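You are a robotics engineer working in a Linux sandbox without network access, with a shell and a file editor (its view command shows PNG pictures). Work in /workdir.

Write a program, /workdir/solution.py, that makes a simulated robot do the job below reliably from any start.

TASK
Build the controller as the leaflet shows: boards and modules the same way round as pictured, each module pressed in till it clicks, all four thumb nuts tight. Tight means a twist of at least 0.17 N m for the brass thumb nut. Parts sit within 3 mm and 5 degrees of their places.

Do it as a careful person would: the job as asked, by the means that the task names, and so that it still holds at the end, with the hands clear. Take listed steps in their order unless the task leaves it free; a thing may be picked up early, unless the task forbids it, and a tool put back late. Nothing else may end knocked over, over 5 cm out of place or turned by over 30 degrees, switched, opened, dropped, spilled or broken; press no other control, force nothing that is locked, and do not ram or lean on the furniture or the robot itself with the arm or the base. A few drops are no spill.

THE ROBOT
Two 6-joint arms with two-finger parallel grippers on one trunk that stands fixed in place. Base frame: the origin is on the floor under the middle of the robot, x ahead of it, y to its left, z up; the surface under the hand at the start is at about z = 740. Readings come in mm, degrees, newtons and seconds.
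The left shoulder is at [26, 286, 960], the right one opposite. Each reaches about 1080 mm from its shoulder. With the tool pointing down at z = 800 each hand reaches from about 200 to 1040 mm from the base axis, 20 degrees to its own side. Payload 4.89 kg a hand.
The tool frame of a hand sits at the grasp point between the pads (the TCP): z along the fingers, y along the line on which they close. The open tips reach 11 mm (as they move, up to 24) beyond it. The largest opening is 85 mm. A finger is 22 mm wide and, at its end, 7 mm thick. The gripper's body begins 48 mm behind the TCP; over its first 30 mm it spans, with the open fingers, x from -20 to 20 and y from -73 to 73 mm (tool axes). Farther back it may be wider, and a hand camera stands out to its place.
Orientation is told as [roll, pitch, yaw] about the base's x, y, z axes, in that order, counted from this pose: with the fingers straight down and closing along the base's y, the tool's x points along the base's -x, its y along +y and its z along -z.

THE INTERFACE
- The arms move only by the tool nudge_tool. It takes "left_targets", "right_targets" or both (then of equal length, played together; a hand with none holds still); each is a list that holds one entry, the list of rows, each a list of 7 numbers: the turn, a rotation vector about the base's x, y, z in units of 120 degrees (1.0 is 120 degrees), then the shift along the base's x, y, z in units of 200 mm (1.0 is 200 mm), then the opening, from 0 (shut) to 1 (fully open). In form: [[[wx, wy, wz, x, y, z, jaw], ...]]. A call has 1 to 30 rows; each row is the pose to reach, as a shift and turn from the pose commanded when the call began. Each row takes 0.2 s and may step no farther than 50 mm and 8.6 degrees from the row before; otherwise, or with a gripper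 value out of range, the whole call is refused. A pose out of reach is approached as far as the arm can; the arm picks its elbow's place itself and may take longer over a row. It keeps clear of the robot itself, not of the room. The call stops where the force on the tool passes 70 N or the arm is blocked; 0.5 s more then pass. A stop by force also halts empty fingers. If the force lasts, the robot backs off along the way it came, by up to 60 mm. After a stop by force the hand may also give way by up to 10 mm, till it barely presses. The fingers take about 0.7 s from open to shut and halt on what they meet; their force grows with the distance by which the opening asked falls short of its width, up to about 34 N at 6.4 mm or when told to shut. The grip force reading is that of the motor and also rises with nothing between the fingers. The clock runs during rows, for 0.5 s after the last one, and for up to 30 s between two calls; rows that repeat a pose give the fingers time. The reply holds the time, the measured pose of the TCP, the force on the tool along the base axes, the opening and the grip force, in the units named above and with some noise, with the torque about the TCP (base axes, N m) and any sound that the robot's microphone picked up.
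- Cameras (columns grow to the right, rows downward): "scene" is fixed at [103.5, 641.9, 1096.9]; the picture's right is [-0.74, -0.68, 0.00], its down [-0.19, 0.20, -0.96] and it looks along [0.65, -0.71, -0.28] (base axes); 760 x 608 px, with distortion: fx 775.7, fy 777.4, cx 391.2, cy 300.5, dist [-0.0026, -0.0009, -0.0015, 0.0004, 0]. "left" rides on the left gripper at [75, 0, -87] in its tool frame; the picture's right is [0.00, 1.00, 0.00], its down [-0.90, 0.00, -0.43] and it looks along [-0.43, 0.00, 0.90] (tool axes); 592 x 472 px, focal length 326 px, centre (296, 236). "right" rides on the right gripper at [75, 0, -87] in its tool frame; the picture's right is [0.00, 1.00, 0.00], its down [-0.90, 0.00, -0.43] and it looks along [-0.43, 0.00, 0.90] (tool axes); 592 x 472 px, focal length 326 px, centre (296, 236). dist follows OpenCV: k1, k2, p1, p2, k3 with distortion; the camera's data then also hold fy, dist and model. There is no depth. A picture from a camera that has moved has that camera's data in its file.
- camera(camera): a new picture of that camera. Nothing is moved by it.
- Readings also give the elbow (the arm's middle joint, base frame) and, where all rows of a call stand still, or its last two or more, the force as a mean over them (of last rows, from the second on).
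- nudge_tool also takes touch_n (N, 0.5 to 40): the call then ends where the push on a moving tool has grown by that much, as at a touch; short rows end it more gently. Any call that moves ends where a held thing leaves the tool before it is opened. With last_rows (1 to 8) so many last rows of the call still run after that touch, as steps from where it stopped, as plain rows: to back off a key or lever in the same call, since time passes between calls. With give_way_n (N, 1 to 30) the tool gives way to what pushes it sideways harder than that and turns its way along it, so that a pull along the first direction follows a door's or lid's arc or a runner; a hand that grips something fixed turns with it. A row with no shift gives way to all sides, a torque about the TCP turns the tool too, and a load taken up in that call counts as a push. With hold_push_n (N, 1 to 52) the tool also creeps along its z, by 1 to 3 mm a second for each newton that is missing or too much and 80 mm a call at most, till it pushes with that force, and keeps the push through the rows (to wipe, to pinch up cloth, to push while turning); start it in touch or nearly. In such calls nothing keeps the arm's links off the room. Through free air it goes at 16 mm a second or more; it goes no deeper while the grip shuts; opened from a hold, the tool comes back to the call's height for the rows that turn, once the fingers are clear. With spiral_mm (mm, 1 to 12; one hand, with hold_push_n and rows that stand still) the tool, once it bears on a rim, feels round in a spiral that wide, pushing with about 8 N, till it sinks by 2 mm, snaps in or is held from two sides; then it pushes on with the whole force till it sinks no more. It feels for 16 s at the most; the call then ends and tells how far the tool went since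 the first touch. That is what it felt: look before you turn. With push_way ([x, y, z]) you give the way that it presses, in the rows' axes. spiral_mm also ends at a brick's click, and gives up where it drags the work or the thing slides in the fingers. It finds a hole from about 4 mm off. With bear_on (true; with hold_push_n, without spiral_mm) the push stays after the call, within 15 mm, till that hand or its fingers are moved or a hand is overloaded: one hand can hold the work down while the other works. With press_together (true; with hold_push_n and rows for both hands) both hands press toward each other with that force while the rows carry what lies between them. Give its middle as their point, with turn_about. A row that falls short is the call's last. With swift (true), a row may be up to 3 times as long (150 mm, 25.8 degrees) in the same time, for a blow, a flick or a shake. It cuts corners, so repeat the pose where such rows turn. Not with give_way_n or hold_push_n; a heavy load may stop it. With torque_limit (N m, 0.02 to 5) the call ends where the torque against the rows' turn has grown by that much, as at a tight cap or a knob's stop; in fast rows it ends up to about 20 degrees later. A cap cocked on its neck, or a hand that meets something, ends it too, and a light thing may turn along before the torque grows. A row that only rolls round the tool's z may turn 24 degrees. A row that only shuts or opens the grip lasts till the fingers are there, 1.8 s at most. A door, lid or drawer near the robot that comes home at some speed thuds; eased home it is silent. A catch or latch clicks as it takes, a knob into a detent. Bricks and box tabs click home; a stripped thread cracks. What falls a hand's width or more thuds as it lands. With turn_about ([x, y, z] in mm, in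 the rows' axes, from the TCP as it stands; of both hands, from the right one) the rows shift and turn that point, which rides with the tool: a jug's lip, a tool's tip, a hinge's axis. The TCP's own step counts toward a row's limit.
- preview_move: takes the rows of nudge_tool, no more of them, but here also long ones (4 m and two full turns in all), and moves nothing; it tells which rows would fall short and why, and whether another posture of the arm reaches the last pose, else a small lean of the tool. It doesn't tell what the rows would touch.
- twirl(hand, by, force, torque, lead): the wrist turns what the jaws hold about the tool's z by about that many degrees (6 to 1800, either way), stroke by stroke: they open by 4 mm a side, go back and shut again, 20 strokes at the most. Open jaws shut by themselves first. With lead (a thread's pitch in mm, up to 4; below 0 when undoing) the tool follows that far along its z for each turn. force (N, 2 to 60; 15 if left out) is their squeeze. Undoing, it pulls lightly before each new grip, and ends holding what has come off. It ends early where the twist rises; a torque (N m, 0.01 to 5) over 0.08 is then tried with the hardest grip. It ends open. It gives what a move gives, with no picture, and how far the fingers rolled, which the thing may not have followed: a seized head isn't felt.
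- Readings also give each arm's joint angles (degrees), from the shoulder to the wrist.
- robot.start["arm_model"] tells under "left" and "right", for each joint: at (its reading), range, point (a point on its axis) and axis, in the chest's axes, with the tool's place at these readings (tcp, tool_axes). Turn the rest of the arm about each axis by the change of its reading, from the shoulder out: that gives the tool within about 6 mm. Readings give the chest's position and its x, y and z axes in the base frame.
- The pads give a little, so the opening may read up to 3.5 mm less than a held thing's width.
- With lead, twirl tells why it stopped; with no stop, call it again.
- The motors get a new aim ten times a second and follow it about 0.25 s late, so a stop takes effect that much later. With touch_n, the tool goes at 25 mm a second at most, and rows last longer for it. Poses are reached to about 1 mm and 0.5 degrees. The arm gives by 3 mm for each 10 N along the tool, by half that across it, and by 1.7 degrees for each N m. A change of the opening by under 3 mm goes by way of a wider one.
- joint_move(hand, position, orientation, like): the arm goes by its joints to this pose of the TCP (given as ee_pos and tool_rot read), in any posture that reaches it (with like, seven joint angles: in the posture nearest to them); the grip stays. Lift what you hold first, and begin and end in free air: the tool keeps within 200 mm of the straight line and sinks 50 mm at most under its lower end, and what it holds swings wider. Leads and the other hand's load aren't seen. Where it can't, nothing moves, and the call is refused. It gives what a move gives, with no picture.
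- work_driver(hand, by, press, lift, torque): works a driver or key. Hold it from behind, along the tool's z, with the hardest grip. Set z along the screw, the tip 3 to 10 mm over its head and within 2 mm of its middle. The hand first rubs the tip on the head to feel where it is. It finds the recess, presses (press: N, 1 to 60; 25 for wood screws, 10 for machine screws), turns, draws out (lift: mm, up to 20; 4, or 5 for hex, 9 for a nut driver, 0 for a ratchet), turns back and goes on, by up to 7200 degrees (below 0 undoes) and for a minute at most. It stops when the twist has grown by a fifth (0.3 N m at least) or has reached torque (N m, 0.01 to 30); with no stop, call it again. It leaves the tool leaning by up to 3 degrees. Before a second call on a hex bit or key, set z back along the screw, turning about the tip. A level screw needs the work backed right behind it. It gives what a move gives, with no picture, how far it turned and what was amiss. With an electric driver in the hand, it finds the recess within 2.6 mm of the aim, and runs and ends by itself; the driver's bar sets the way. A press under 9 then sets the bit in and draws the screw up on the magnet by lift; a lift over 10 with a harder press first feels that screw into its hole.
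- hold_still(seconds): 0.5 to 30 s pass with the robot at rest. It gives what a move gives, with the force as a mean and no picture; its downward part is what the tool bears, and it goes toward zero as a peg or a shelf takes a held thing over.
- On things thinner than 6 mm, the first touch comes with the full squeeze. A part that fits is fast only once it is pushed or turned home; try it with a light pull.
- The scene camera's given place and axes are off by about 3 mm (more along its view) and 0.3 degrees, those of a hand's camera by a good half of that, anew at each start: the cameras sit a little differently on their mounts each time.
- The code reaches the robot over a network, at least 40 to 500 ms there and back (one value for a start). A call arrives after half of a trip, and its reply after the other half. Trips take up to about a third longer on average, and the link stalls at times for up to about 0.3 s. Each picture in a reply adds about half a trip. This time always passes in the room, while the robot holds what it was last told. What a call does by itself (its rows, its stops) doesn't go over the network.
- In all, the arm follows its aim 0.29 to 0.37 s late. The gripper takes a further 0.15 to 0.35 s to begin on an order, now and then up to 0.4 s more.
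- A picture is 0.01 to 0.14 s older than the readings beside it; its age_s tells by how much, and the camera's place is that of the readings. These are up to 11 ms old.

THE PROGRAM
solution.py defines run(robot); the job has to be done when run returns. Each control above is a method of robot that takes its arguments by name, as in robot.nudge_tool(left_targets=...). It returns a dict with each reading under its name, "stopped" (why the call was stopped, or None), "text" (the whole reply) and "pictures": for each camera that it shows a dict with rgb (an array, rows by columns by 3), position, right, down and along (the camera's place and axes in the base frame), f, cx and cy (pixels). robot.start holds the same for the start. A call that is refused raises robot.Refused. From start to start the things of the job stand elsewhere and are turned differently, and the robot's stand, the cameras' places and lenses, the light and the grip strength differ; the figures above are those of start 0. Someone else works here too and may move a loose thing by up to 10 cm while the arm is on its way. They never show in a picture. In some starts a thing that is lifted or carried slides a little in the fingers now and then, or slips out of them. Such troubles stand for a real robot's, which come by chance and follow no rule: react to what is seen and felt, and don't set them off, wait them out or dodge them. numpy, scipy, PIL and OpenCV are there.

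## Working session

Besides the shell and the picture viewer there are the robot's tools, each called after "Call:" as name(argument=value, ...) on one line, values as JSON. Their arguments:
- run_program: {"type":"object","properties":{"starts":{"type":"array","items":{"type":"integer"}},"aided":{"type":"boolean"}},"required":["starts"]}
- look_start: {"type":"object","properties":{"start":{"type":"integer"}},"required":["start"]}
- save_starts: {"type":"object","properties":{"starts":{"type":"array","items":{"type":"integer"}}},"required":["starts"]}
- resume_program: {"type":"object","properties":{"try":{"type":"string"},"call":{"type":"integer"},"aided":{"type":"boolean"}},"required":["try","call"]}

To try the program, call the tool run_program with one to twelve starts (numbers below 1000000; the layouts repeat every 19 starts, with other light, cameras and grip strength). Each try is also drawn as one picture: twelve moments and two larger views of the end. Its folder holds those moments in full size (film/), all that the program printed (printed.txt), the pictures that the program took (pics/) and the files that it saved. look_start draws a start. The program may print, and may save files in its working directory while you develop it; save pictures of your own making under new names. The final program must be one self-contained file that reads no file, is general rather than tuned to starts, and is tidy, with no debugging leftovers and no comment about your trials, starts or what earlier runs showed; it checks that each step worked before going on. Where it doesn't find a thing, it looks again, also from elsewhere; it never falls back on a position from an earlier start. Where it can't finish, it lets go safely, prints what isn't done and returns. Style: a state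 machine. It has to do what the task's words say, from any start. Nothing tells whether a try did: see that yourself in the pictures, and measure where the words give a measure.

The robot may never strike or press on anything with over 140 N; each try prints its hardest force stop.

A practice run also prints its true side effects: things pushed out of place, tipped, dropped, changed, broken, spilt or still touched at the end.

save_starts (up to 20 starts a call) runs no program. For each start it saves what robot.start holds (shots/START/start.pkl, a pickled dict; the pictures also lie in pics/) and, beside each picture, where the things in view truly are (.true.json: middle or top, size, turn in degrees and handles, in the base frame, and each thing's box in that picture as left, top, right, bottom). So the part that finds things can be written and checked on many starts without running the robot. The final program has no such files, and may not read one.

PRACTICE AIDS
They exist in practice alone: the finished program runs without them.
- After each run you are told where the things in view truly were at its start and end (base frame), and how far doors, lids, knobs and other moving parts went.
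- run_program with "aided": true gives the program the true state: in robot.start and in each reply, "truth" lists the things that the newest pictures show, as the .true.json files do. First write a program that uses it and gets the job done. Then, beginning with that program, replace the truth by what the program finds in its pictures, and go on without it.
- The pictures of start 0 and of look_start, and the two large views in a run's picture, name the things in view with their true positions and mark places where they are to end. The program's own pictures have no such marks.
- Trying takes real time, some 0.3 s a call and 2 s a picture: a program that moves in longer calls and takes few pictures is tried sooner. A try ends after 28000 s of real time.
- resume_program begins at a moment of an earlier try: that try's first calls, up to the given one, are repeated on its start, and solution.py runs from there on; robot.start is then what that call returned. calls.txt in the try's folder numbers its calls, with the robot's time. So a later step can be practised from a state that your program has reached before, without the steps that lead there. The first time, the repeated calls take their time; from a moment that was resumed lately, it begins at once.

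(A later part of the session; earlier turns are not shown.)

```bash
cd /workdir && cat src/40_arm.py src/50_bench.py src/60_plan.py
```

```text
# ---------------------------------------------------------------------------
# The arms
# ---------------------------------------------------------------------------

TOOL_DOWN = np.diag([-1.0, 1.0, -1.0])
CAMERA_PLACE = np.array([75.0, 0.0, -87.0])
CAMERA_AXES = np.array([[0.0, 1.0, 0.0], [-0.903, 0.0, -0.43], [-0.43, 0.0, 0.903]]).T
WIDE_OPEN = 85.0
MAX_ROWS = 30
WRIST_LIMIT = 166.0


class Trouble(Exception):
    """A step did not go as planned."""


def tool_axes(yaw, pitch=0.0):
    """A pitch above 0 lifts the fingers toward the camera's side, so that the camera looks steeper."""
    return turn(Z, yaw) @ turn(Y, pitch) @ TOOL_DOWN


def tip_reach(opening):
    """How far the fingertips stand beyond the TCP; the fingers swing on links."""
    return np.sqrt(57.15 ** 2 - (opening / 2 - 5.3) ** 2) - 32.4


def hand_boxes(opening):
    """The hand as boxes (low and high corner) in the tool frame, the fingers first."""
    half, tip = opening / 2, tip_reach(opening)
    boxes = []
    for x, inner, outer, back, front in ((11, half, half + 7, tip - 38, tip),
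                                         (9, half, half + 13, tip - 38, tip - 6),
                                         (15, half - 4, half + 32, tip - 52, tip - 37),
                                         (20, min(half, 22) - 4, 74, -80, tip - 52)):
        boxes += [((-x, inner, back), (x, outer, front)), ((-x, -outer, back), (x, -inner, front))]
    boxes += [((-56, -43, -200), (39, 43, -80)), ((35, -16, -120), (99, 16, -81))]
    return np.array(boxes, float)


def hand_in_view(tool, opening):
    """What the camera sees of its own hand."""
    half, tip = opening / 2, tip_reach(opening)
    prisms = [box('black', width, outer - inner, back, front, y=side * (inner + outer) / 2)
              for width, inner, outer, back, front in ((22, half, half + 7, tip - 38, tip),
                                                       (15, half, half + 13, tip - 38, tip - 8),
                                                       (28, half - 1, half + 26, tip - 52, tip - 38),
                                                       (38, 0.6 * half + 2, 74, -75, tip - 52))
              for side in (-1, 1)]
    return Thing('hand', tool, Shape(*prisms, box('black', 36, 80, -80, -55), spacing=200))


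def box_corners(boxes):
    return np.concatenate([boxes[:, ends, [0, 1, 2]] for ends in itertools.product((0, 1), repeat=3)])


def box_distance(boxes, points):
    """The least distance from the boxes to any of the points, up to 30."""
    points = points[((points > boxes[:, 0].min(0) - 30) & (points < boxes[:, 1].max(0) + 30)).all(1)].T
    outside = np.maximum(boxes[:, 0, :, None] - points, points - boxes[:, 1, :, None]).clip(0)
    return np.sqrt((outside ** 2).sum(1).min(initial=900))


def backed_off(tool, distance):
    return shifted(tool, -distance * tool[:3, 2])


class Arm:
    """One arm: its reach, its moves, its readings and its camera."""

    def __init__(self, robot, side):
        self.robot, self.side = robot, side
        self.reply = robot.start
        self.aim = self.tool
        self.jaw = min(self.opening, WIDE_OPEN)
        self.mount_error = np.eye(4)
        self.sounds = ''
        self.load, self.hold = None, None
        model = robot.start['arm_model'][side]
        point, axis = np.array(model['point']), np.array(model['axis'])
        self.shoulder = point[0] + robot.start['chest position']
        self.upper_arm = np.linalg.norm(np.cross(point[3] - point[1], axis[1]))
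        self.forearm = np.linalg.norm(point[4] - point[3])
        self.wrist_aside = (point[5] - point[0]) @ axis[1]
        self.wrist_ahead = abs((point[6] - point[5]) @ axis[5])
        self.hand_length = abs((model['tcp'] - point[5]) @ axis[6])

    def reading(self, name):
        return np.array(self.reply[f'{self.side}_{name}'], float)

    @property
    def tool(self):
        turned = Rotation.from_euler('xyz', self.reading('tool_rot'), degrees=True).as_matrix()
        return pose(self.reading('ee_pos'), turned @ TOOL_DOWN)

    @property
    def opening(self):
        return float(self.reading('gripper_width'))

    @property
    def force(self):
        return self.reading('mean force' if f'{self.side}_mean force' in self.reply else 'ft_force')

    def posture(self, tool):
        """The elbow and wrist joints and the last joint's angle for a pose; None if out of reach."""
        along = tool[:3, 2]
        wrist = tool[:3, 3] - self.hand_length * along - self.shoulder
        radius = np.hypot(*wrist[:2])
        if radius < 270:
            return None
        bearing = np.arctan2(wrist[1], wrist[0]) - np.arcsin(self.wrist_aside / radius)
        lateral = np.array([-np.sin(bearing), np.cos(bearing), 0])
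        outward = unit(np.cross(along, lateral))
        middle = wrist - self.wrist_ahead * outward
        inner = middle - self.wrist_aside * lateral
        span = np.linalg.norm(inner)
        if not 170 < span < self.upper_arm + self.forearm - 9 or abs(along @ lateral) > 0.9:
            return None
        forward = (span ** 2 + self.upper_arm ** 2 - self.forearm ** 2) / (2 * span)
        elbow = unit(inner) * forward + unit(np.cross(inner, lateral)) * np.sqrt(self.upper_arm ** 2 - forward ** 2)
        roll = np.degrees(np.arctan2(tool[:3, 1] @ outward, -tool[:3, 0] @ outward))
        return np.array([elbow, inner, middle, wrist]) + self.shoulder, roll

    def line(self, start, end, step=48.0):
        """Poses from one to the other, rolling the way round that the wrist allows."""
        swing = turn_onto(start[:3, 2], end[:3, 2])
        roll = turn_vector((swing @ start[:3, :3]).T @ end[:3, :3])[2]
        postures = self.posture(start), self.posture(end)
        if None not in postures:
            roll += 360 * round((postures[1][1] - postures[0][1] - roll) / 360)
        swing, shift = turn_vector(swing), end[:3, 3] - start[:3, 3]
        count = int(max(np.linalg.norm(shift) / step, np.hypot(np.linalg.norm(swing), roll) / 8.3)) + 1
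        return [pose(start[:3, 3] + shift * k, turn(swing, k) @ start[:3, :3] @ turn(Z, roll * k))
                for k in np.arange(1, count + 1) / count]

    def play(self, steps, **options):
        """Run (pose, opening) steps. Gives why they were cut short, or None."""
        self.sounds = ''
        for first in range(0, len(steps), MAX_ROWS):
            batch = steps[first:first + MAX_ROWS]
            rows = [np.r_[turn_vector(frame[:3, :3] @ self.aim[:3, :3].T) / 120,
                          (frame[:3, 3] - self.aim[:3, 3]) / 200,
                          np.clip(opening / WIDE_OPEN, 0, 1)].tolist() for frame, opening in batch]
            self.reply = self.robot.nudge_tool(**{f'{self.side}_targets': [rows]}, **options)
            self.aim, self.jaw = batch[-1]
            self.sounds += str(self.reply.get('heard', ''))
            reason = self.reply['stopped'] or ('out of reach' if 'out of reach' in self.reply['text'] else None)
            if reason or 'hold_push_n' in options:
                self.aim = self.tool
            if reason:
                return reason
        return None

    def move(self, *targets, opening=None, step=48.0, dwell=0, **options):
        """Go through the poses in straight lines. Gives why it was cut short, or None."""
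        frames = []
        for target in targets:
            frames += self.line(frames[-1] if frames else self.aim, target, step)
        frames += frames[-1:] * dwell
        return self.play([(frame, self.jaw if opening is None else opening) for frame in frames], **options)

    def set_jaws(self, opening):
        self.play([(self.aim, opening)])

    def settle(self, target):
        """Go to the pose and make up for what the arm misses it by. Gives the turn and shift that this took."""
        self.move(target, dwell=1)
        for _ in range(4):
            distance, angle = gap(self.tool, target)
            if distance < 0.4 and angle < 0.2:
                break
            self.move(pose(self.aim[:3, 3] + 0.8 * (target - self.tool)[:3, 3],
                           turn(turn_vector(target[:3, :3] @ self.tool[:3, :3].T), 0.8) @ self.aim[:3, :3]), dwell=1)

    def look(self):
        if self.load:
            self.load.pose = self.tool @ self.hold
        picture = self.robot.camera(camera=self.side)['pictures'][self.side]
        return View(picture, hand_in_view(self.tool, self.opening), self.mount_error)


# ---------------------------------------------------------------------------
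# The bench: what lies where, and where an arm can go without touching it
# ---------------------------------------------------------------------------

TABLE_HEIGHT = 740.0
# Kinds that share a key paint are told apart in one search. The large things go first.
SEARCH_GROUPS = (('leaflet',), ('base',), ('tray',), ('power board',), ('logic board',), ('radio',), ('plug',),
                 ('driver', 'spacer'), ('relay',), ('fuse', 'nut'), ('processor',))
MAP_CELL = 3
# The room left to the walls ahead, on the left and on the right. The side wall has a sill.
HAND_TO_WALL = np.array([12, 12, 72])
JOINT_TO_WALL = 58


class Bench:

    def __init__(self, arms):
        self.arms, self.things, self.fitted = arms, [], []
        self.table = TABLE_HEIGHT
        self.walls = np.array([np.inf, np.inf, np.inf])
        self.bare = np.zeros((0, 3))

    def all(self, kind):
        return [thing for thing in self.things if thing.kind == kind]

    def loose(self, kind):
        return [thing for thing in self.all(kind) if thing not in self.fitted]

    def besides(self, *left_out):
        return [thing for thing in self.things if thing not in left_out]

    def forget(self, thing):
        self.things = self.besides(thing)

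    def lacking(self, kind):
        return max(1, sum(step[0] == kind for step in STEPS)) - len(self.all(kind))

    def search(self, views, kinds=tuple(SHAPES)):
        """Look in the views for those of the kinds that are not all known."""
        for group in SEARCH_GROUPS:
            if any(self.lacking(kind) > 0 for kind in group if kind in kinds):
                self.things += find({kind: self.lacking(kind) for kind in group}, views, self.things, self.table)

    def update(self, views, kinds=()):
        """Forget the loose parts that are no longer where they were, and look for them and for these kinds."""
        kinds = list(kinds)
        for thing in self.besides(*self.fitted, *[arm.load for arm in self.arms]):
            if thing.kind not in FIXTURES:
                match = Match(thing, views[-2:], self.besides(thing))
                if match.looks > 0.6 and match.paints < 0.3:
                    self.forget(thing)
                    kinds.append(thing.kind)
        self.search(views, kinds)

    def map_table(self, views):
        """Find where the wood grain shows: it ends at the walls, and parts can be set down on it."""
        cells = np.mgrid[200:1400:MAP_CELL, -900:900:MAP_CELL, 0:1][..., 0].transpose(1, 2, 0) + Z * self.table
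        seen, grained = np.zeros((2, *cells.shape[:2]))
        for view in views:
            pixels = view.project(cells).astype(np.float32)
            open_view = view.free & ~view.silhouette([(thing, thing.shape.prisms[0]) for thing in self.things], 4)
            shown, wood, light = (cv2.remap(np.float32(image), pixels, None, cv2.INTER_LINEAR) for image in (
                open_view, view.paints[..., PAINTS.index('wood')], np.log(view.rgb.mean(2).clip(0.05))))
            grain = np.abs(cv2.GaussianBlur(light, (0, 0), 1) - cv2.GaussianBlur(light, (0, 0), 2)) > 0.004
            seen += shown
            grained += shown * wood * (cv2.blur(np.float32(grain), (11, 11)) > 0.5)
        share = grained / seen.clip(1)
        evidence = share - 0.5 * seen.clip(0, 1)
        ahead, across = evidence.sum(1), evidence.sum(0)
        self.walls = np.array([cells[ahead.cumsum().argmax(), 0, 0], cells[0, across.cumsum().argmax(), 1],
                               -cells[0, ::-1][across[::-1].cumsum().argmax(), 1]])
        if across.cumsum().max() - across.sum() < 500:
            self.walls[1] = np.inf
        bare = cv2.erode(np.uint8(cv2.blur(share, (5, 5)) > 0.4), np.ones((27, 27)), borderValue=0) > 0
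        self.bare = cells[::10, ::10][bare[::10, ::10]]

    def cloud(self, *left_out):
        return np.vstack([np.zeros((0, 3))] + [apply(thing.pose, thing.shape.cloud) for thing in self.besides(*left_out)])

    def clearance(self, arm, tool, boxes, cloud):
        """How far the hand stays from the cloud; below 0 if the arm cannot or must not be there."""
        posture = arm.posture(tool)
        if posture is None or abs(posture[1]) > WRIST_LIMIT:
            return -1.0
        joints, corners = posture[0][1:], apply(tool, box_corners(boxes))
        toward_walls = np.array([X, Y, -Y]).T
        low = joints[:, 2:] < self.table + 255
        other = next(other for other in self.arms if other is not arm)
        if ((corners @ toward_walls + HAND_TO_WALL > self.walls).any()
                or (joints @ toward_walls + JOINT_TO_WALL + low * HAND_TO_WALL > self.walls).any()
                or joints[:, 2].min() < self.table + 90 or corners[:, 2].min() < self.table + 0.7
                or np.linalg.norm((np.r_[joints, corners] - other.aim[:3, 3])[:, :2], axis=1).min() < 150):
            return -1.0
        tall = cloud[cloud[:, 2] > joints[:, 2].min() - 70]
        if np.linalg.norm(tall[:, None] - joints, axis=2).min(initial=np.inf) < 70:
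            return -1.0
        return box_distance(boxes, apply(inverse(tool), cloud))

    def bulk(self, arm, opening):
        """The hand and its load as boxes in the tool frame."""
        if not arm.load:
            return hand_boxes(opening)
        corners = apply(arm.hold, arm.load.shape.corners)
        return np.r_[hand_boxes(arm.opening), [[corners.min(0), corners.max(0)]]]

    def route(self, arm, goal, opening):
        """Poses that lead to the goal over the things, as low as is safe; None if there are none."""
        boxes, cloud = self.bulk(arm, max(opening, arm.opening)), self.cloud(arm.load)
        hanging = -min((box_corners(boxes) @ frame[2, :3]).min() for frame in (arm.aim, goal))
        needed = min(14.0, *[0.7 * self.clearance(arm, frame, boxes, cloud) for frame in (arm.aim, goal)])
        for wanted, pull, height in itertools.product((14.0, 5.0), (0, 40, 100, 180, 280), (70, 90, 112, 160)):
            crossing = []
            for frame in (arm.aim, goal):
                lifted = at_height(frame, max(frame[2, 3], self.table + height + hanging))
                inward = unit(np.r_[0, 0, lifted[2, 3]] - lifted[:3, 3]) * pull * ramp(frame[0, 3], 400, 700)
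                crossing.append(shifted(lifted, inward))
            legs = ((crossing[:1] + arm.line(*crossing, step=20), wanted),
                    (arm.line(arm.aim, crossing[0], step=15) + arm.line(crossing[1], goal, step=15), needed))
            if all(self.clearance(arm, frame, boxes, cloud) >= least for frames, least in legs for frame in frames):
                return crossing + [goal]
        return None

    def viewpoints(self, arm, point, distance, like=None, unlike=None):
        """Poses from which the camera sees the point, those turned like one pose first.

        With unlike, a camera's place, they see it from another side than that camera.
        """
        like = arm.aim if like is None else like
        boxes, cloud, ranked = self.bulk(arm, WIDE_OPEN), self.cloud(arm.load), []
        spots = ((0, -0.2), (0, -0.45), (-0.4, -0.25), (0.4, -0.25), (-0.65, -0.2), (0.65, -0.2), (0, 0.05))
        for yaw, pitch, spot, stretch in itertools.product(range(-180, 180, 30), (0, 15, -20), spots, (1, 1.3)):
            axes = tool_axes(heading(like @ pose(axes=TOOL_DOWN)) + yaw, pitch)
            sight = axes @ CAMERA_AXES @ unit(np.r_[spot, 1])
            tool = pose(point - sight * distance * stretch - axes @ CAMERA_PLACE, axes)
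            cost = gap(tool, like)[1] + 50 * np.hypot(spot[0], spot[1] + 0.2) + 200 * stretch + 80 * sight[2]
            if unlike is not None:
                cost += 4 * max(0, 35 - np.degrees(np.arccos(np.clip(sight @ unit(point - unlike), -1, 1))))
            ranked.append((cost, tool))
        for _, tool in sorted(ranked, key=lambda entry: entry[0]):
            eye = apply(tool, CAMERA_PLACE)
            hidden = any(leaflet.shape.cast(apply(inverse(leaflet.pose), eye), (point - eye)[None] @ leaflet.pose[:3, :3])[0] < 1
                         for leaflet in self.all('leaflet'))
            if not hidden and self.clearance(arm, tool, boxes, cloud) > 18:
                yield tool

    def go(self, arm, goal, opening=None):
        opening = arm.jaw if opening is None or arm.load else opening
        route = self.route(arm, goal, opening)
        if route is None:
            raise Trouble(f'there is no free way for the {arm.side} arm')
        rising = arm.line(arm.aim, route[0]) if gap(arm.aim, route[0])[0] > 1 else []
        onward = arm.line(*route[:2]) + arm.line(*route[1:]) + [goal]
        reason = arm.play([(frame, arm.jaw) for frame in rising] + [(frame, opening) for frame in onward])
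        if reason:
            raise Trouble(reason)

    def look_at(self, arm, point, distance, opening=WIDE_OPEN, **wishes):
        """A view of the point, or None if the arm has no place to take it from."""
        for tool in itertools.islice(self.viewpoints(arm, point, distance, **wishes), 4):
            if self.route(arm, tool, opening):
                self.go(arm, tool, opening)
                return arm.look()
        return None

    def parking(self, arm):
        return pose(arm.shoulder * [1, 0.95, 1] + [380, 0, 60], TOOL_DOWN)

    def make_way_for(self, arm):
        for other in self.arms:
            if other is not arm and gap(other.aim, self.parking(other))[0] > 10:
                self.go(other, self.parking(other), 30)


# ---------------------------------------------------------------------------
# Planning how a part gets from where it lies to where it belongs
# ---------------------------------------------------------------------------

HOVER = 38.0
RELEASE_PLAY = 8.0
# A nut is set on with the wrist wound back, so that the first stroke takes the thread.
NUT_START_ROLL = -140.0


class Plan:
    """One arm's grasp on a part, as the tool's pose in the part's frame, and where the part is to go."""

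    def __init__(self, cost, arm, part, grasp, width, opening, goal, final):
        self.cost, self.arm, self.part, self.grasp, self.width = cost, arm, part, grasp, width
        self.opening, self.goal, self.final = opening, goal, final

    @property
    def pick(self):
        return self.part.pose @ self.grasp

    @property
    def hover(self):
        return backed_off(self.pick, 2 * HOVER if self.part.shape.large else HOVER)


def repeats(kind):
    return [pose(axes=turn(Z, angle)) for angle in range(0, 360, max(30, REPEATS.get(kind, 360)))]


def grasps(grips, pitches, bites=((6, 0),)):
    """Tool poses in the part's frame, as (cost, pose, width). A bite: how deep and how far aside the pads lie."""
    for (rank, (axis, width, tips)), flip, pitch, (depth, aside) in itertools.product(
            enumerate(grips), (0, 180), pitches, bites):
        axes = tool_axes(90 * axis[0] + flip, pitch)
        yield (2.0 * rank + 0.5 * (6 - depth) + 0.2 * abs(aside),
               pose(tips + 6 * Z + axes @ [aside, 0, depth - tip_reach(width)], axes), width)


def body_grips(part):
    """Grips across the whole of a part, which suit it whichever way it lies."""
    if part.kind == 'spacer':
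        return (X, 11, 28 * Z), (Y, 12, 28 * Z)
    return [(axis, axis @ part.shape.size, part.shape.middle - 4 * Z) for axis in (X, Y)]


def awkwardness(bench, arm, tool, width, opening, cloud, roll=0.0):
    """What it costs to have the hand there with the jaws between these openings; infinite if it cannot be."""
    boxes = np.r_[hand_boxes(width)[:2], hand_boxes(opening)]
    fingers = bench.clearance(arm, tool, boxes, cloud)
    if fingers < 1 or bench.clearance(arm, backed_off(tool, HOVER + 10), boxes, cloud) < 1:
        return np.inf
    body = min(box_distance(boxes[-4:], apply(inverse(tool), cloud)),
               apply(tool, box_corners(boxes[-4:]))[:, 2].min() - bench.table)
    winding = abs(arm.posture(tool)[1] - roll)
    return np.inf if body < 8 else 12 / fingers + 40 / body + (winding / (40 if roll else 110)) ** 2


def plans(bench, part, options, goals, final):
    """All ways to take the part to one of the goals with one of the grasps."""
    cloud = bench.cloud(part)
    roll = NUT_START_ROLL if final and part.kind == 'nut' else 0.0
    for (cost, grasp, width), arm in itertools.product(options, bench.arms):
        picks = [(awkwardness(bench, arm, part.pose @ repeat @ grasp, width, width + play, cloud) + 30 / play
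                  + np.dot(gap(part.pose @ repeat @ grasp, arm.aim), (1 / 250, 1 / 80)), width + play, repeat)
                 for repeat in repeats(part.kind) for play in (14, 7)]
        picking, opening, taken = min(picks, key=lambda pick: pick[0])
        if picking < np.inf:
            for goal in goals:
                placing = awkwardness(bench, arm, goal @ grasp, width, width + RELEASE_PLAY, cloud, roll)
                if placing < np.inf and arm.posture(at_height(goal @ grasp, bench.table + 150)):
                    yield Plan(cost + picking + placing, arm, part, taken @ grasp, width, opening,
                               goal @ inverse(taken), final)


def spare_places(bench, part):
    """Poses on the bare table between the arms in which the part is upright, or a quarter turn nearer to it."""
    cloud = bench.cloud(part)[::4, :2]
    spots = [spot for spot in bench.bare if np.linalg.norm(cloud - spot[:2], axis=1).min() > 45 + part.shape.radius]
    between = np.mean([bench.parking(arm)[:3, 3] for arm in bench.arms], axis=0)
    up = Z if tilt(part.pose) < 135 else X
    lift = Z * -(part.shape.corners @ up).min()
    return [pose(spot + lift, turn(Z, yaw) @ turn_onto(up, Z)) for yaw in range(0, 360, 30)
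            for spot in sorted(spots, key=lambda spot: np.linalg.norm(spot - between))[:9:4]]


def best_plan(bench, parts, seat, spoilt=()):
    """The easiest way to bring one of the parts to the seat, or else to a better place on the table.

    Spoilt are tool poses at which a grasp has failed.
    """
    for part in parts:
        if part.kind == 'spacer' and tilt(part.pose) > 45 and part.pose[0, 2] > 0:
            part.pose = turned_about(part.pose, part.middle, turn(part.pose[:3, 0], 180))
    kind = parts[0].kind
    upright = [part for part in parts if tilt(part.pose) < (40 if part.shape.large else 8)]
    seats = [seat @ repeat for repeat in repeats(kind)]
    choices = (
        (plans(bench, part, grasps(GRIPS[kind], (0,)), seats, True) for part in upright),
        (plans(bench, part, grasps(GRIPS[kind], (-18, 18)), seats, True) for part in upright if kind != 'nut'),
        (plans(bench, part, grasps(GRIPS[kind], (0, -18, 18, -36, 36)), spare_places(bench, part), False)
         for part in parts if tilt(part.pose) < 45),
        (plans(bench, part, grasps(body_grips(part), range(-144, 145, 18), ((6, 0), (3, -7.5), (3, 7.5))),
               spare_places(bench, part), False) for part in parts if not part.shape.large))
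    for choice in choices:
        found = list(itertools.chain(*choice))
        if found:
            return min(found, key=lambda plan: plan.cost + sum(
                6 * (np.array(gap(plan.pick, tool)) < 8).all() for tool in spoilt))
    raise Trouble(f'no hand can get at the {kind}')
```

```bash
cd /workdir && cat dev/geo.py dev/data.py dev/vis.py dev/tfind.py; cat dev/collect1.py
```

```text
import numpy as np, pickle
def ray(c,u,v):
    d=np.array(c['along'])+(u-c['cx'])/c['f']*np.array(c['right'])+(v-c['cy'])/c.get('fy',c['f'])*np.array(c['down'])
    return d/np.linalg.norm(d)
def hit(c,u,v,val,ax=2):
    d=ray(c,u,v);p=np.array(c['position']);return p+d*(val-p[ax])/d[ax]
def proj(c,P):
    q=np.asarray(P,float)-c['position'];z=q@c['along']
    return np.stack([c['cx']+c['f']*(q@c['right'])/z,c['cy']+c.get('fy',c['f'])*(q@c['down'])/z],-1)
import cv2,glob,json,os
def ld(f):
    return list(pickle.load(open(f,'rb'))['pictures'].values())[0]
def save(n,im): cv2.imwrite(f'/workdir/v/{n}.png',np.clip(im,0,255).astype(np.uint8)[...,::-1] if im.ndim==3 else np.clip(im,0,255).astype(np.uint8))
def grid(ims,n):
    ims=list(ims)
    while len(ims)%n: ims.append(np.zeros_like(ims[0]))
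    return np.vstack([np.hstack(ims[i:i+n]) for i in range(0,len(ims),n)])
def up(im,k): return cv2.resize(im,None,fx=k,fy=k,interpolation=cv2.INTER_CUBIC)
def ortho(c,ctr,yaw,z,w,h,ppm):
    a=np.radians(yaw);xs=(np.arange(int(w*ppm))-w*ppm/2)/ppm;ys=-(np.arange(int(h*ppm))-h*ppm/2)/ppm
    X,Y=np.meshgrid(xs,ys)
    P=np.stack([ctr[0]+X*np.cos(a)-Y*np.sin(a),ctr[1]+X*np.sin(a)+Y*np.cos(a),z+0*X],-1)
    uv=proj(c,P).astype(np.float32)
    return cv2.remap(c['rgb'],uv[...,0]-.5,uv[...,1]-.5,cv2.INTER_CUBIC)
def crop(c,P,r,k):
    u,v=proj(c,P);return up(cv2.getRectSubPix(c['rgb'],(2*r,2*r),(float(round(u))+.5,float(round(v))+.5)),k)
import glob,pickle,numpy as np,types,os
def load_src(upto='99'):
    g={}
    for f in sorted(glob.glob('/workdir/src/*.py')):
        if os.path.basename(f)[:2]<=upto: exec(compile(open(f).read(),f,'exec'),g)
    return g
LOGS={int(f.split('start')[1].split('/')[0]):f for f in glob.glob('/workdir/runs/00[78]_start*/log.pkl')}
def log(s): return pickle.load(open(LOGS[s],'rb'))
def start(s): return pickle.load(open(f'/workdir/shots/{s}/start.pkl','rb'))
KIND={'controller base':'base','power board':'power board','logic board':'logic board','long red spacer':'spacer','motor driver module':'driver','plug-in relay':'relay','blade fuse':'fuse','processor module':'processor','radio module':'radio','terminal plug':'plug','brass thumb nut':'nut'}
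def things(L):
    out=[]
    for l in L:
        for t in l['truth']:
            if not any(o['name']==t['name'] and np.linalg.norm(np.subtract(o['centre'],t['centre']))<4 for o in out): out.append(t)
    return out
from dev.geo import *
from dev.data import *
import sys,time
SRC=load_src();globals().update(SRC)
np.set_printoptions(suppress=True,linewidth=200)
def mkview(l,mt):
    v=View(l['pic'],hand_in_view(l['tool'],l['opening']),pose(mt[l['side']][:3],turn(mt[l['side']][3:],1)));v.raw=l['pic']['rgb'];return v
COL=np.array([(255,0,0),(0,0,255),(0,170,0),(170,0,200),(255,255,0),(255,120,0),(0,0,0),(200,255,255),(130,130,150),(255,150,200),(0,255,255),(150,110,70)])
def labels(v):
    p=v.paints.astype(np.float32)*np.r_[[1]*7,.9,.95,.8,1.5,.9];im=np.where(p.max(2)[...,None]>.4,COL[p.argmax(2)],255);im[~v.free]//=2;return im
def draw(v,things,k=1):
    im=up(v.raw.copy(),k)
    for t in things:
        i,_=t.shape.edges(apply(inverse(t.pose),v.camera[:3,3]));P=apply(t.pose,t.shape.points[i]);uv=((v.project(P[v.shows(P)])+.5)*k).astype(int)
        im[uv[:,1],uv[:,0]]=(0,255,255)
        if t.shape.large or k>2: im[uv[:,1]+1,uv[:,0]]=im[uv[:,1],uv[:,0]+1]=(255,0,255)
    return im
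def zoom(v,t,r=40,k=4,things=None):
    u=(v.project(t.middle)*k).clip(0,v.size*k-1);return cv2.getRectSubPix(draw(v,things if things is not None else [t],k),(2*r*k,2*r*k),(round(u[0])+.5,round(u[1])+.5))
from dev.vis import *
cv2.setNumThreads(1)
def true_list(s,L):
    T=json.load(open(f'shots/{s}/pics/000_scene.true.json'))['things']
    return T+[t for t in things(L) if not any(o['name']==t['name'] and np.linalg.norm(np.subtract(o['centre'],t['centre']))<6 for o in T)]
def one(s):
    L=log(s);mt=pickle.load(open('dev/fitted.pkl','rb'))[s][0];t0=time.process_time()
    if 'raw' in sys.argv: mt={k:np.zeros(6) for k in mt}
    vs=[mkview(l,mt) for l in L if l['tag'] in('over','survey')];known=[];tm=[]
    for kinds in (['leaflet'],['base'],['tray'],['power board'],['logic board'],['radio'],['plug'],['driver','spacer'],['relay'],['fuse','nut'],['processor']):
        t1=time.process_time();known+=find({k:dict(plug=2,driver=2,spacer=4,nut=4).get(k,1) for k in kinds},vs[:2] if kinds[0] in('leaflet','base') else vs,known,740);tm.append(round(time.process_time()-t1,1))
    out=[f'{s}: {time.process_time()-t0:.0f}s '+' '.join(f'{k.kind}{k.pose[:3,3].round()} {heading(k.pose):.0f} ({k.match.paints:.2f},{k.match.edges:.2f})' for k in known if k.kind in('leaflet','tray'))];left=[k for k in known if k.kind not in('leaflet','tray')];st=[];nuts=0
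    for t in true_list(s,L):
        kind=KIND[t['name']];c=[k for k in left if k.kind==kind and np.linalg.norm((k.middle-t['centre'])[:2])<10]
        if not c: out.append(f'   MISSED {kind} {t["centre"]} {t["tilt"]}');continue
        k=c[0];left.remove(k);e=k.middle-t['centre'];ey=wrap(heading(k.pose)-t['yaw'],{'fuse':180,'spacer':1,'nut':1}.get(kind,360));nuts+=kind=='nut'
        st.append((kind,k.match.paints,k.match.edges))
        if np.linalg.norm(e[:2])>2.5 or abs(e[2])>5 or abs(ey)>8 or abs(tilt(k.pose)-t['tilt'])>7: out.append(f'   off {kind} {e.round(1)} yaw {ey:.0f} tilt {tilt(k.pose):.0f}/{t["tilt"]} ({k.match.paints:.2f},{k.match.edges:.2f}) {k.match.looks:.1f}')
    for k in left:
        if k.kind=='nut' and nuts+sum(o.kind=='nut' for o in left)==4 and tilt(k.pose)<8: continue
        out.append(f'   extra {k.kind} {k.middle.round()} tilt {tilt(k.pose):.0f} ({k.match.paints:.2f},{k.match.edges:.2f}) {k.match.looks:.1f}')
    if sum(o.kind=='nut' for o in known)!=4: out.append('   NUTS %d'%sum(o.kind=='nut' for o in known))
    save(f'f{s}',grid([draw(v,known) for v in vs[1:]],3))
    return '\n'.join(out),st,tm
if __name__=='__main__':
    import multiprocessing as mp
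    S=[int(a) for a in sys.argv[1:] if a.isdigit()] or sorted(LOGS);ST=[];TM=[]
    for o,st,tm in mp.Pool(2).imap(one,S): print(o,flush=True);ST+=st;TM.append(tm)
    print(np.mean(TM,0).round(1))
    for k in SHAPES:
        a=np.array([x[1:] for x in ST if x[0]==k])
        if len(a): print(k,len(a),np.percentile(a,[0,10,50],axis=0).T.round(2).tolist())
import itertools

import cv2
import numpy as np
from scipy.spatial.transform import Rotation

# ---------------------------------------------------------------------------
# Geometry. Lengths are in mm, angles in degrees, poses are 4 x 4 matrices.
# ---------------------------------------------------------------------------

X, Y, Z = np.eye(3)


def unit(v):
    return v / np.maximum(np.linalg.norm(v, axis=-1, keepdims=True), 1e-9)


def wrap(angle, period=360.0):
    return (angle + period / 2) % period - period / 2


def turn(axis, degrees):
    return Rotation.from_rotvec(np.radians(degrees) * np.asarray(axis, float)).as_matrix()


def turn_vector(matrix):
    return np.degrees(Rotation.from_matrix(matrix).as_rotvec())


def turn_onto(a, b):
    """The shortest turn that takes direction a to direction b."""
    axis = np.cross(a, b)
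    angle = np.degrees(np.arctan2(np.linalg.norm(axis), a @ b))
    return turn(unit(axis) if np.linalg.norm(axis) > 1e-9 else X, angle)


def pose(position=(0, 0, 0), axes=np.eye(3)):
    result = np.eye(4)
    result[:3, :3], result[:3, 3] = axes, position
    return result


def inverse(frame):
    return pose(-frame[:3, :3].T @ frame[:3, 3], frame[:3, :3].T)


def apply(frame, points):
    return np.asarray(points, float) @ frame[:3, :3].T + frame[:3, 3]


def shifted(frame, shift):
    return pose(frame[:3, 3] + shift, frame[:3, :3])


def at_height(frame, z):
    return shifted(frame, Z * (z - frame[2, 3]))


def turned_about(frame, point, rotation):
    return pose(point + rotation @ (frame[:3, 3] - point), rotation @ frame[:3, :3])


def heading(frame):
    return np.degrees(np.arctan2(frame[1, 0], frame[0, 0]))


def tilt(frame):
    return np.degrees(np.arccos(np.clip(frame[2, 2], -1, 1)))


def gap(a, b):
    """The distance and the angle between two poses."""
    return (np.linalg.norm(a[:3, 3] - b[:3, 3]),
            np.linalg.norm(turn_vector(a[:3, :3] @ b[:3, :3].T)))


class Prism:
    """A convex outline drawn up along z, of one paint."""

    def __init__(self, paint, outline, low, high):
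        self.paint, self.outline, self.low, self.high = paint, np.array(outline, float), low, high
        self.corners = np.array([[*xy, z] for z in (low, high) for xy in self.outline])


def box(paint, width, depth, low, high, x=0.0, y=0.0):
    corners = np.array([[-1, -1], [1, -1], [1, 1], [-1, 1]]) * [width / 2, depth / 2]
    return Prism(paint, corners + [x, y], low, high)


def rod(paint, diameter, low, high, x=0.0, y=0.0, sides=16):
    angles = np.arange(sides) * 2 * np.pi / sides
    return Prism(paint, np.c_[np.cos(angles), np.sin(angles)] * diameter / 2 + [x, y], low, high)


class Shape:
    """A rigid body made of prisms. It can be hit by rays and tells which edges an eye sees."""

    def __init__(self, *prisms, spacing=1.5):
        self.prisms = prisms
        self.corners = np.vstack([prism.corners for prism in prisms])
        self.middle = (self.corners.min(0) + self.corners.max(0)) / 2
        self.size = np.ptp(self.corners, axis=0)
        normals, offsets, paints, samples, self.first = [], [], [], [], []
        for prism in prisms:
            sides, face = len(prism.outline), len(normals)
            foot, top = prism.corners[:sides], prism.corners[sides:]
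            walls = unit(np.cross(np.roll(foot, -1, 0) - foot, Z))
            self.first.append(face)
            normals += [*walls, -Z, Z]
            offsets += [*(walls * foot).sum(1), -prism.low, prism.high]
            paints += [PAINTS.index(prism.paint)] * (sides + 2)
            for i in range(sides):
                j = (i + 1) % sides
                edges = [(top[i], top[j], sides + 1, False)]
                if prism.high - prism.low > 0.5:
                    edges += [(foot[i], foot[j], sides, False), (foot[j], top[j], j, sides > 6)]
                for a, b, other, smooth in edges:
                    count = max(1, int(np.linalg.norm(b - a) / spacing))
                    samples += [(a + (b - a) * (k + 0.5) / count, unit(b - a),
                                 (face + i, face + other), smooth) for k in range(count)]
        self.normals, self.offsets = np.array(normals), np.array(offsets)
        self.paints = np.array(paints + [-1])
        self.points, self.ways, self.faces, self.smooth = map(np.array, zip(*samples))

    def cast(self, eye, rays):
        """For each ray, the multiple of it at which the body is met, and the face (-1: none)."""
        depth, face = np.full(len(rays), np.inf), np.full(len(rays), -1)
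        lengths = (rays * rays).sum(1)
        for prism, a, b in zip(self.prisms, self.first, self.first[1:] + [None]):
            middle = prism.corners.mean(0) - eye
            radius = np.linalg.norm(prism.corners - eye - middle, axis=1).max()
            near = np.flatnonzero(middle @ middle - (rays @ middle) ** 2 / lengths < radius ** 2)
            slope = rays[near] @ self.normals[a:b].T + 1e-12
            crossing = (self.offsets[a:b] - self.normals[a:b] @ eye) / slope
            entries = np.where(slope < 0, crossing, -np.inf)
            entry = entries.max(1)
            met = (entry < np.where(slope > 0, crossing, np.inf).min(1)) & (entry > 0) & (entry < depth[near])
            depth[near[met]], face[near[met]] = entry[met], a + entries[met].argmax(1)
        return depth, face

    def edges(self, eye):
        """Indices of the edge points seen from the eye, and the paints on their two sides."""
        facing = (self.normals @ eye > self.offsets)[self.faces]
        index = np.flatnonzero(np.where(self.smooth, facing[:, 0] != facing[:, 1], facing.any(1)))
        rays = self.points[index] - eye
        length = np.linalg.norm(rays, axis=1, keepdims=True)
        aside = unit(np.cross(rays, self.ways[index])) * length * 0.004
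        depth, face = (v.reshape(3, -1) for v in self.cast(eye, np.vstack([rays, rays - aside, rays + aside])))
        paints = self.paints[face[1:]].T
        flat = (self.normals[face[1]] * self.normals[face[2]]).sum(1) > 0.9
        seen = ((1 - depth[0]) * length[:, 0] < 0.3) & ~(flat & (paints[:, 0] == paints[:, 1]))
        return index[seen], paints[seen]


# ---------------------------------------------------------------------------
# The kit. Every part is drawn as it sits in the finished controller: x to the
# right, y away from the FRONT label, z up, the origin under its foot.
# ---------------------------------------------------------------------------

PAINTS = ('red', 'blue', 'green', 'purple', 'yellow', 'orange', 'black', 'metal', 'grey', 'gold', 'wood')

STUDS = ((-72, 42), (72, 42), (72, -42), (-72, -42))
STUD_TIP = 71.0
POWER_DECK = 15.0
LOGIC_DECK = 63.0
BOARD = 2.0
SOCKET_FLOOR = 3.8
SOCKET_RIM = 10.5


def circuit_board(paint, *fittings):
    rings = [rod('gold', 13.3, BOARD, BOARD + 0.1, x, y) for x, y in STUDS]
    return Shape(box(paint, 160, 100, 0, BOARD), *rings, *fittings, spacing=3)


def socket(paint, width, depth, x, y):
    return box(paint, width, depth, BOARD, SOCKET_RIM, x, y)


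SHAPES = {
    'base': Shape(
        box('grey', 183, 127, 6.6, 7), box('yellow', 100, 8, 7, 7.1, y=-59.4),
        *[rod('yellow', 9.8, 7, POWER_DECK, x, y, sides=10) for x, y in STUDS],
        *[rod('metal', 4.9, POWER_DECK, STUD_TIP, x, y, sides=8) for x, y in STUDS], spacing=3),
    'power board': circuit_board(
        'green', box('black', 21.6, 33.8, BOARD, 31.5), box('blue', 29.5, 9.6, BOARD, 14.4, y=-44),
        socket('black', 25.8, 17.8, -42, 21), socket('black', 25.8, 17.8, -42, -21),
        socket('metal', 21.9, 17.9, 43, 19), socket('black', 25.7, 7.8, 43, -23),
        *[rod(paint, 8.6, low, high, x, 40, sides=10) for x in (-8, 6)
          for paint, low, high in (('black', BOARD, 15.6), ('metal', 15.6, 15.7))]),
    'logic board': circuit_board(
        'blue', box('metal', 23.3, 21.1, BOARD, 23), box('black', 30.2, 9, BOARD, 14.5, y=-44.7),
        socket('metal', 15.9, 37.8, -39, 0), socket('black', 17.7, 25.9, 39, 0),
        socket('green', 19.7, 11.9, -19, 38), socket('green', 19.7, 11.9, 19, 38),
        box('metal', 29, 6.5, 5, 12, y=-52.5)),
    'driver': Shape(
        box('black', 21.5, 13.5, 0, 7), box('black', 26, 18, 7, 9), box('red', 32.2, 24.1, 9, 10.6),
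        box('metal', 18, 18, 10.6, 25.1, x=3.3), box('blue', 6.4, 6.5, 10.6, 16, x=-11)),
    'fuse': Shape(
        box('metal', 21.5, 3.2, 0, 7.2), box('yellow', 27.6, 8.2, 7.2, 24), box('yellow', 28.9, 8.9, 24, 27.7)),
    'relay': Shape(
        box('black', 17.5, 13.5, 0, 7), box('black', 27.8, 20.9, 7, 9.8), box('blue', 27.7, 20.7, 9.8, 33.6),
        box('orange', 5.3, 8.9, 33.6, 35.6, x=9.8)),
    'spacer': Shape(
        rod('red', 12.7, 0, 46, sides=6), rod('black', 5.9, 46, 46.1, sides=10),
        rod('black', 5.9, -0.1, 0, sides=10)),
    'nut': Shape(
        rod('yellow', 12, 0, 3, sides=8), rod('yellow', 23.5, 3, 12.7, sides=28),
        rod('black', 6.1, 12.7, 12.8, sides=10)),
    'radio': Shape(
        box('black', 13.6, 21.5, 0, 7), box('purple', 17.6, 26, 7, 15), box('purple', 22, 34, 15, 16.6, y=2),
        box('metal', 13.9, 13.9, 16.6, 19.6, y=-6)),
    'processor': Shape(
        box('black', 11.5, 33.6, 0, 7), box('black', 17.8, 42, 7, 15.2), box('black', 19, 46.1, 15.2, 16.8),
        box('metal', 8.3, 8, 16.8, 20.6, y=-20.4), box('metal', 4.1, 4.1, 16.8, 18.8, y=13)),
    'plug': Shape(
        box('green', 15.5, 7.6, 0, 7), box('green', 20.9, 12.8, 7, 22.5),
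        *[box('orange', 3, 3.8, 22.5, 24.6, x, -3.3) for x in (-7.5, -2.5, 2.5, 7.5)],
        *[rod('black', 3.5, 22.5, 22.6, x, 2.7, sides=8) for x in (-7.5, -2.5, 2.5, 7.5)]),
}


# ---------------------------------------------------------------------------
# The arms
# ---------------------------------------------------------------------------

TOOL_DOWN = np.diag([-1.0, 1.0, -1.0])
CAMERA_PLACE = np.array([75.0, 0.0, -87.0])
CAMERA_AXIS = np.array([-0.43, 0.0, 0.903])
WIDE_OPEN = 85.0
MAX_ROWS = 30
WRIST_LIMIT = 166.0


class Trouble(Exception):
    """A step did not go as planned."""


def tool_axes(yaw, pitch=0.0):
    """A pitch above 0 lifts the fingers toward the camera's side, so that the camera looks steeper."""
    return turn(Z, yaw) @ turn(Y, pitch) @ TOOL_DOWN


def tip_reach(opening):
    """How far the fingertips stand beyond the TCP; the fingers swing on links."""
    return np.sqrt(57.15 ** 2 - (opening / 2 - 5.3) ** 2) - 32.4


def hand_boxes(opening):
    """The hand as boxes (low and high corner) in the tool frame, the fingers first."""
    half, tip = opening / 2, tip_reach(opening)
    boxes = []
    for x, inner, outer, back, front in ((11, half, half + 7, tip - 38, tip),
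                                         (9, half, half + 13, tip - 38, tip - 6),
                                         (15, half - 4, half + 32, tip - 52, tip - 37),
                                         (20, min(half, 22) - 4, 74, -80, tip - 52)):
        boxes += [((-x, inner, back), (x, outer, front)), ((-x, -outer, back), (x, -inner, front))]
    boxes += [((-56, -43, -200), (39, 43, -80)), ((35, -16, -120), (99, 16, -81))]
    return np.array(boxes, float)


def hand_clearance(tool, opening, points):
    """The least distance from the hand to any of the points."""
    local = apply(inverse(tool), points)
    local = local[(np.abs(local - [20, 0, -85]) < [115, 110, 145]).all(1)]
    if not len(local):
        return 35.0
    boxes = hand_boxes(opening)
    outside = np.maximum(boxes[:, None, 0] - local, local - boxes[:, None, 1]).clip(0)
    return min(35.0, np.sqrt((outside ** 2).sum(2).min()))


class Arm:
    """One arm: its reach, its moves, its readings and its camera."""

    def __init__(self, robot, side):
        self.robot, self.side = robot, side
        self.reply = robot.start
        self.aim = self.tool
        self.jaw = min(self.opening, WIDE_OPEN)
        self.mount_error = np.zeros(6)
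        self.white_balance = np.ones(3, np.float32)
        model = robot.start['arm_model'][side]
        point, axis = np.array(model['point']), np.array(model['axis'])
        self.shoulder = point[0] + robot.start['chest position']
        self.upper_arm = np.linalg.norm(np.cross(point[3] - point[1], axis[1]))
        self.forearm = np.linalg.norm(point[4] - point[3])
        self.wrist_aside = (point[5] - point[0]) @ axis[1]
        self.wrist_ahead = abs((point[6] - point[5]) @ axis[5])
        self.hand_length = abs((model['tcp'] - point[5]) @ axis[6])

    def reading(self, name):
        return np.array(self.reply[f'{self.side}_{name}'], float)

    @property
    def tool(self):
        turned = Rotation.from_euler('xyz', self.reading('tool_rot'), degrees=True).as_matrix()
        return pose(self.reading('ee_pos'), turned @ TOOL_DOWN)

    @property
    def opening(self):
        return float(self.reading('gripper_width'))

    @property
    def force(self):
        return self.reading('mean force' if f'{self.side}_mean force' in self.reply else 'ft_force')

    def posture(self, tool):
        """The elbow and wrist joints and the last joint's angle for a pose; None if out of reach."""
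        along = tool[:3, 2]
        wrist = tool[:3, 3] - self.hand_length * along - self.shoulder
        radius = np.hypot(*wrist[:2])
        if radius < 270:
            return None
        bearing = np.arctan2(wrist[1], wrist[0]) - np.arcsin(self.wrist_aside / radius)
        lateral = np.array([-np.sin(bearing), np.cos(bearing), 0])
        outward = unit(np.cross(along, lateral))
        middle = wrist - self.wrist_ahead * outward
        inner = middle - self.wrist_aside * lateral
        span = np.linalg.norm(inner)
        if not 170 < span < self.upper_arm + self.forearm - 9 or abs(along @ lateral) > 0.9:
            return None
        forward = (span ** 2 + self.upper_arm ** 2 - self.forearm ** 2) / (2 * span)
        elbow = unit(inner) * forward + unit(np.cross(inner, lateral)) * np.sqrt(self.upper_arm ** 2 - forward ** 2)
        roll = np.degrees(np.arctan2(tool[:3, 1] @ outward, -tool[:3, 0] @ outward))
        return np.array([elbow, inner, middle, wrist]) + self.shoulder, roll

    def line(self, start, end, step=48.0):
        """Poses from one to the other, rolling the way round that the wrist allows."""
        swing = turn_onto(start[:3, 2], end[:3, 2])
        roll = turn_vector((swing @ start[:3, :3]).T @ end[:3, :3])[2]
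        postures = self.posture(start), self.posture(end)
        if None not in postures:
            roll += 360 * round((postures[1][1] - postures[0][1] - roll) / 360)
        swing, shift = turn_vector(swing), end[:3, 3] - start[:3, 3]
        count = int(max(np.linalg.norm(shift) / step, np.hypot(np.linalg.norm(swing), roll) / 8.3)) + 1
        return [pose(start[:3, 3] + shift * k, turn(swing, k) @ start[:3, :3] @ turn(Z, roll * k))
                for k in np.arange(1, count + 1) / count]

    def play(self, steps, **options):
        """Run (pose, opening) steps. Gives why they were cut short, or None."""
        self.sounds = ''
        for first in range(0, len(steps), MAX_ROWS):
            batch = steps[first:first + MAX_ROWS]
            rows = [np.r_[turn_vector(frame[:3, :3] @ self.aim[:3, :3].T) / 120,
                          (frame[:3, 3] - self.aim[:3, 3]) / 200,
                          np.clip(opening / WIDE_OPEN, 0, 1)].tolist() for frame, opening in batch]
            self.reply = self.robot.nudge_tool(**{f'{self.side}_targets': [rows]}, **options)
            self.aim, self.jaw = batch[-1]
            self.sounds += str(self.reply.get('heard', ''))
            reason = self.reply['stopped'] or ('out of reach' if 'out of reach' in self.reply['text'] else None)
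            if reason or 'hold_push_n' in options:
                self.aim = self.tool
            if reason:
                return reason
        return None

    def move(self, *targets, opening=None, step=48.0, dwell=0, **options):
        """Go through the poses in straight lines. Gives why it was cut short, or None."""
        frames = []
        for target in targets:
            frames += self.line(frames[-1] if frames else self.aim, target, step)
        frames += frames[-1:] * dwell
        return self.play([(frame, self.jaw if opening is None else opening) for frame in frames], **options)

    def set_jaws(self, opening):
        self.play([(self.aim, opening)])


import pickle,time
def run(robot):
    t0=time.time()
    T=robot.start['truth'];A={s:Arm(robot,s) for s in('left','right')};L,R=A['left'],A['right'];log=[]
    key=tuple(T[0]['centre'][:2])+(T[1]['centre'][0],)
    dx={(768,40,653):100,(768,40,649):100,(771,30,598):100,(618,-10,517):-50,(607,-17,554):-50}.get(key,0)
    dy=-50 if key[:2] in((618,-10),(618,1),(607,-17),(688,-43),(706,-3)) else 0
    leaf=np.array([[855+dx+.5*s,y+dy,740+.866*s] for s in range(0,310,10) for y in range(-185,245,10)],float)
    def ok(a,f):
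        p=a.posture(f)
        if p is None or abs(p[1])>160: return False
        if p[0][:,1].min()<-598+dy+70 or p[0][:,0].max()>1045+dx-70: return False
        if np.linalg.norm(leaf[:,None]-p[0],axis=2).min()<75: return False
        b=hand_boxes(85);c=apply(f,[[x,y,z] for q in b for x in q[:,0] for y in q[:,1] for z in q[:,2]])
        return hand_clearance(f,85,leaf)>20 and c[:,0].max()<1030+dx and c[:,2].min()>820
    def shot(a,f,tag,via=False):
        if not ok(a,f): return False
        w=[pose([min(g[0,3],700+dx),g[1,3],g[2,3]],g[:3,:3]) for g in (a.aim,f) if g[0,3]>780+dx] if via else []
        r=a.move(*w,f,dwell=1)
        if r: print(tag,r,a.reply['text'])
        c=robot.camera(camera=a.side);p=c['pictures'][a.side]
        log.append(dict(tag=tag,side=a.side,pic=p,truth=c['truth'],tool=a.tool,opening=a.opening,j=a.reading('joint angles'),roll=a.posture(f)[1],el=(a.reading('elbow'),a.posture(f)[0][0])));return True
    def vp(t,d,yaw,pitch):
        ax=tool_axes(yaw,pitch);return pose(np.array(t,float)-ax@(CAMERA_PLACE+CAMERA_AXIS*d),ax)
    shot(R,pose([520,-330,1080],tool_axes(0)),'over');shot(L,pose([520,120,1080],tool_axes(0)),'over')
    for x in (520,740): shot(L,vp([x+dx,250+dy,740],360,0,12),'survey')
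    for a in (L,R):
        if a is R:
            for x,y in ((480,-330),(700,-330),(890,-330),(800,-50),(640,-50),(480,-50)): shot(R,vp([x+dx,y+dy,740],330,0,12 if x<790 else 0),'survey')
        b=T[0]['centre'][:2]+[755];s=-1 if a is L else 1
        for yaw,pitch in ((-30,0),(30,-15),(30,20),(100,0),(130,10)): shot(a,vp(b,245,s*yaw,pitch),'c0')
        for k in ((1,2) if a is L else sorted(range(3,16),key=lambda k:np.arctan2(T[k]['centre'][1]+150,T[k]['centre'][0]-650-dx))):
            t=np.array(T[k]['centre']);n=0
            for yaw,pitch,d in ((s*20,12,200),(s*55,0,190),(s*10,-10,205),(s*40,-15,225),(0,-20,235),(s*70,-20,235)):
                n+=shot(a,vp(t,d+(25 if k<3 else 0),yaw,pitch),f'c{k}',n==0)
                if n==2: break
            if n<2: print('few views',k,n)
        if a is L: L.move(pose([450,450,1000],tool_axes(0)))
    pickle.dump(log,open('log.pkl','wb'));print('real',t0,time.time()-t0,len(log))
```

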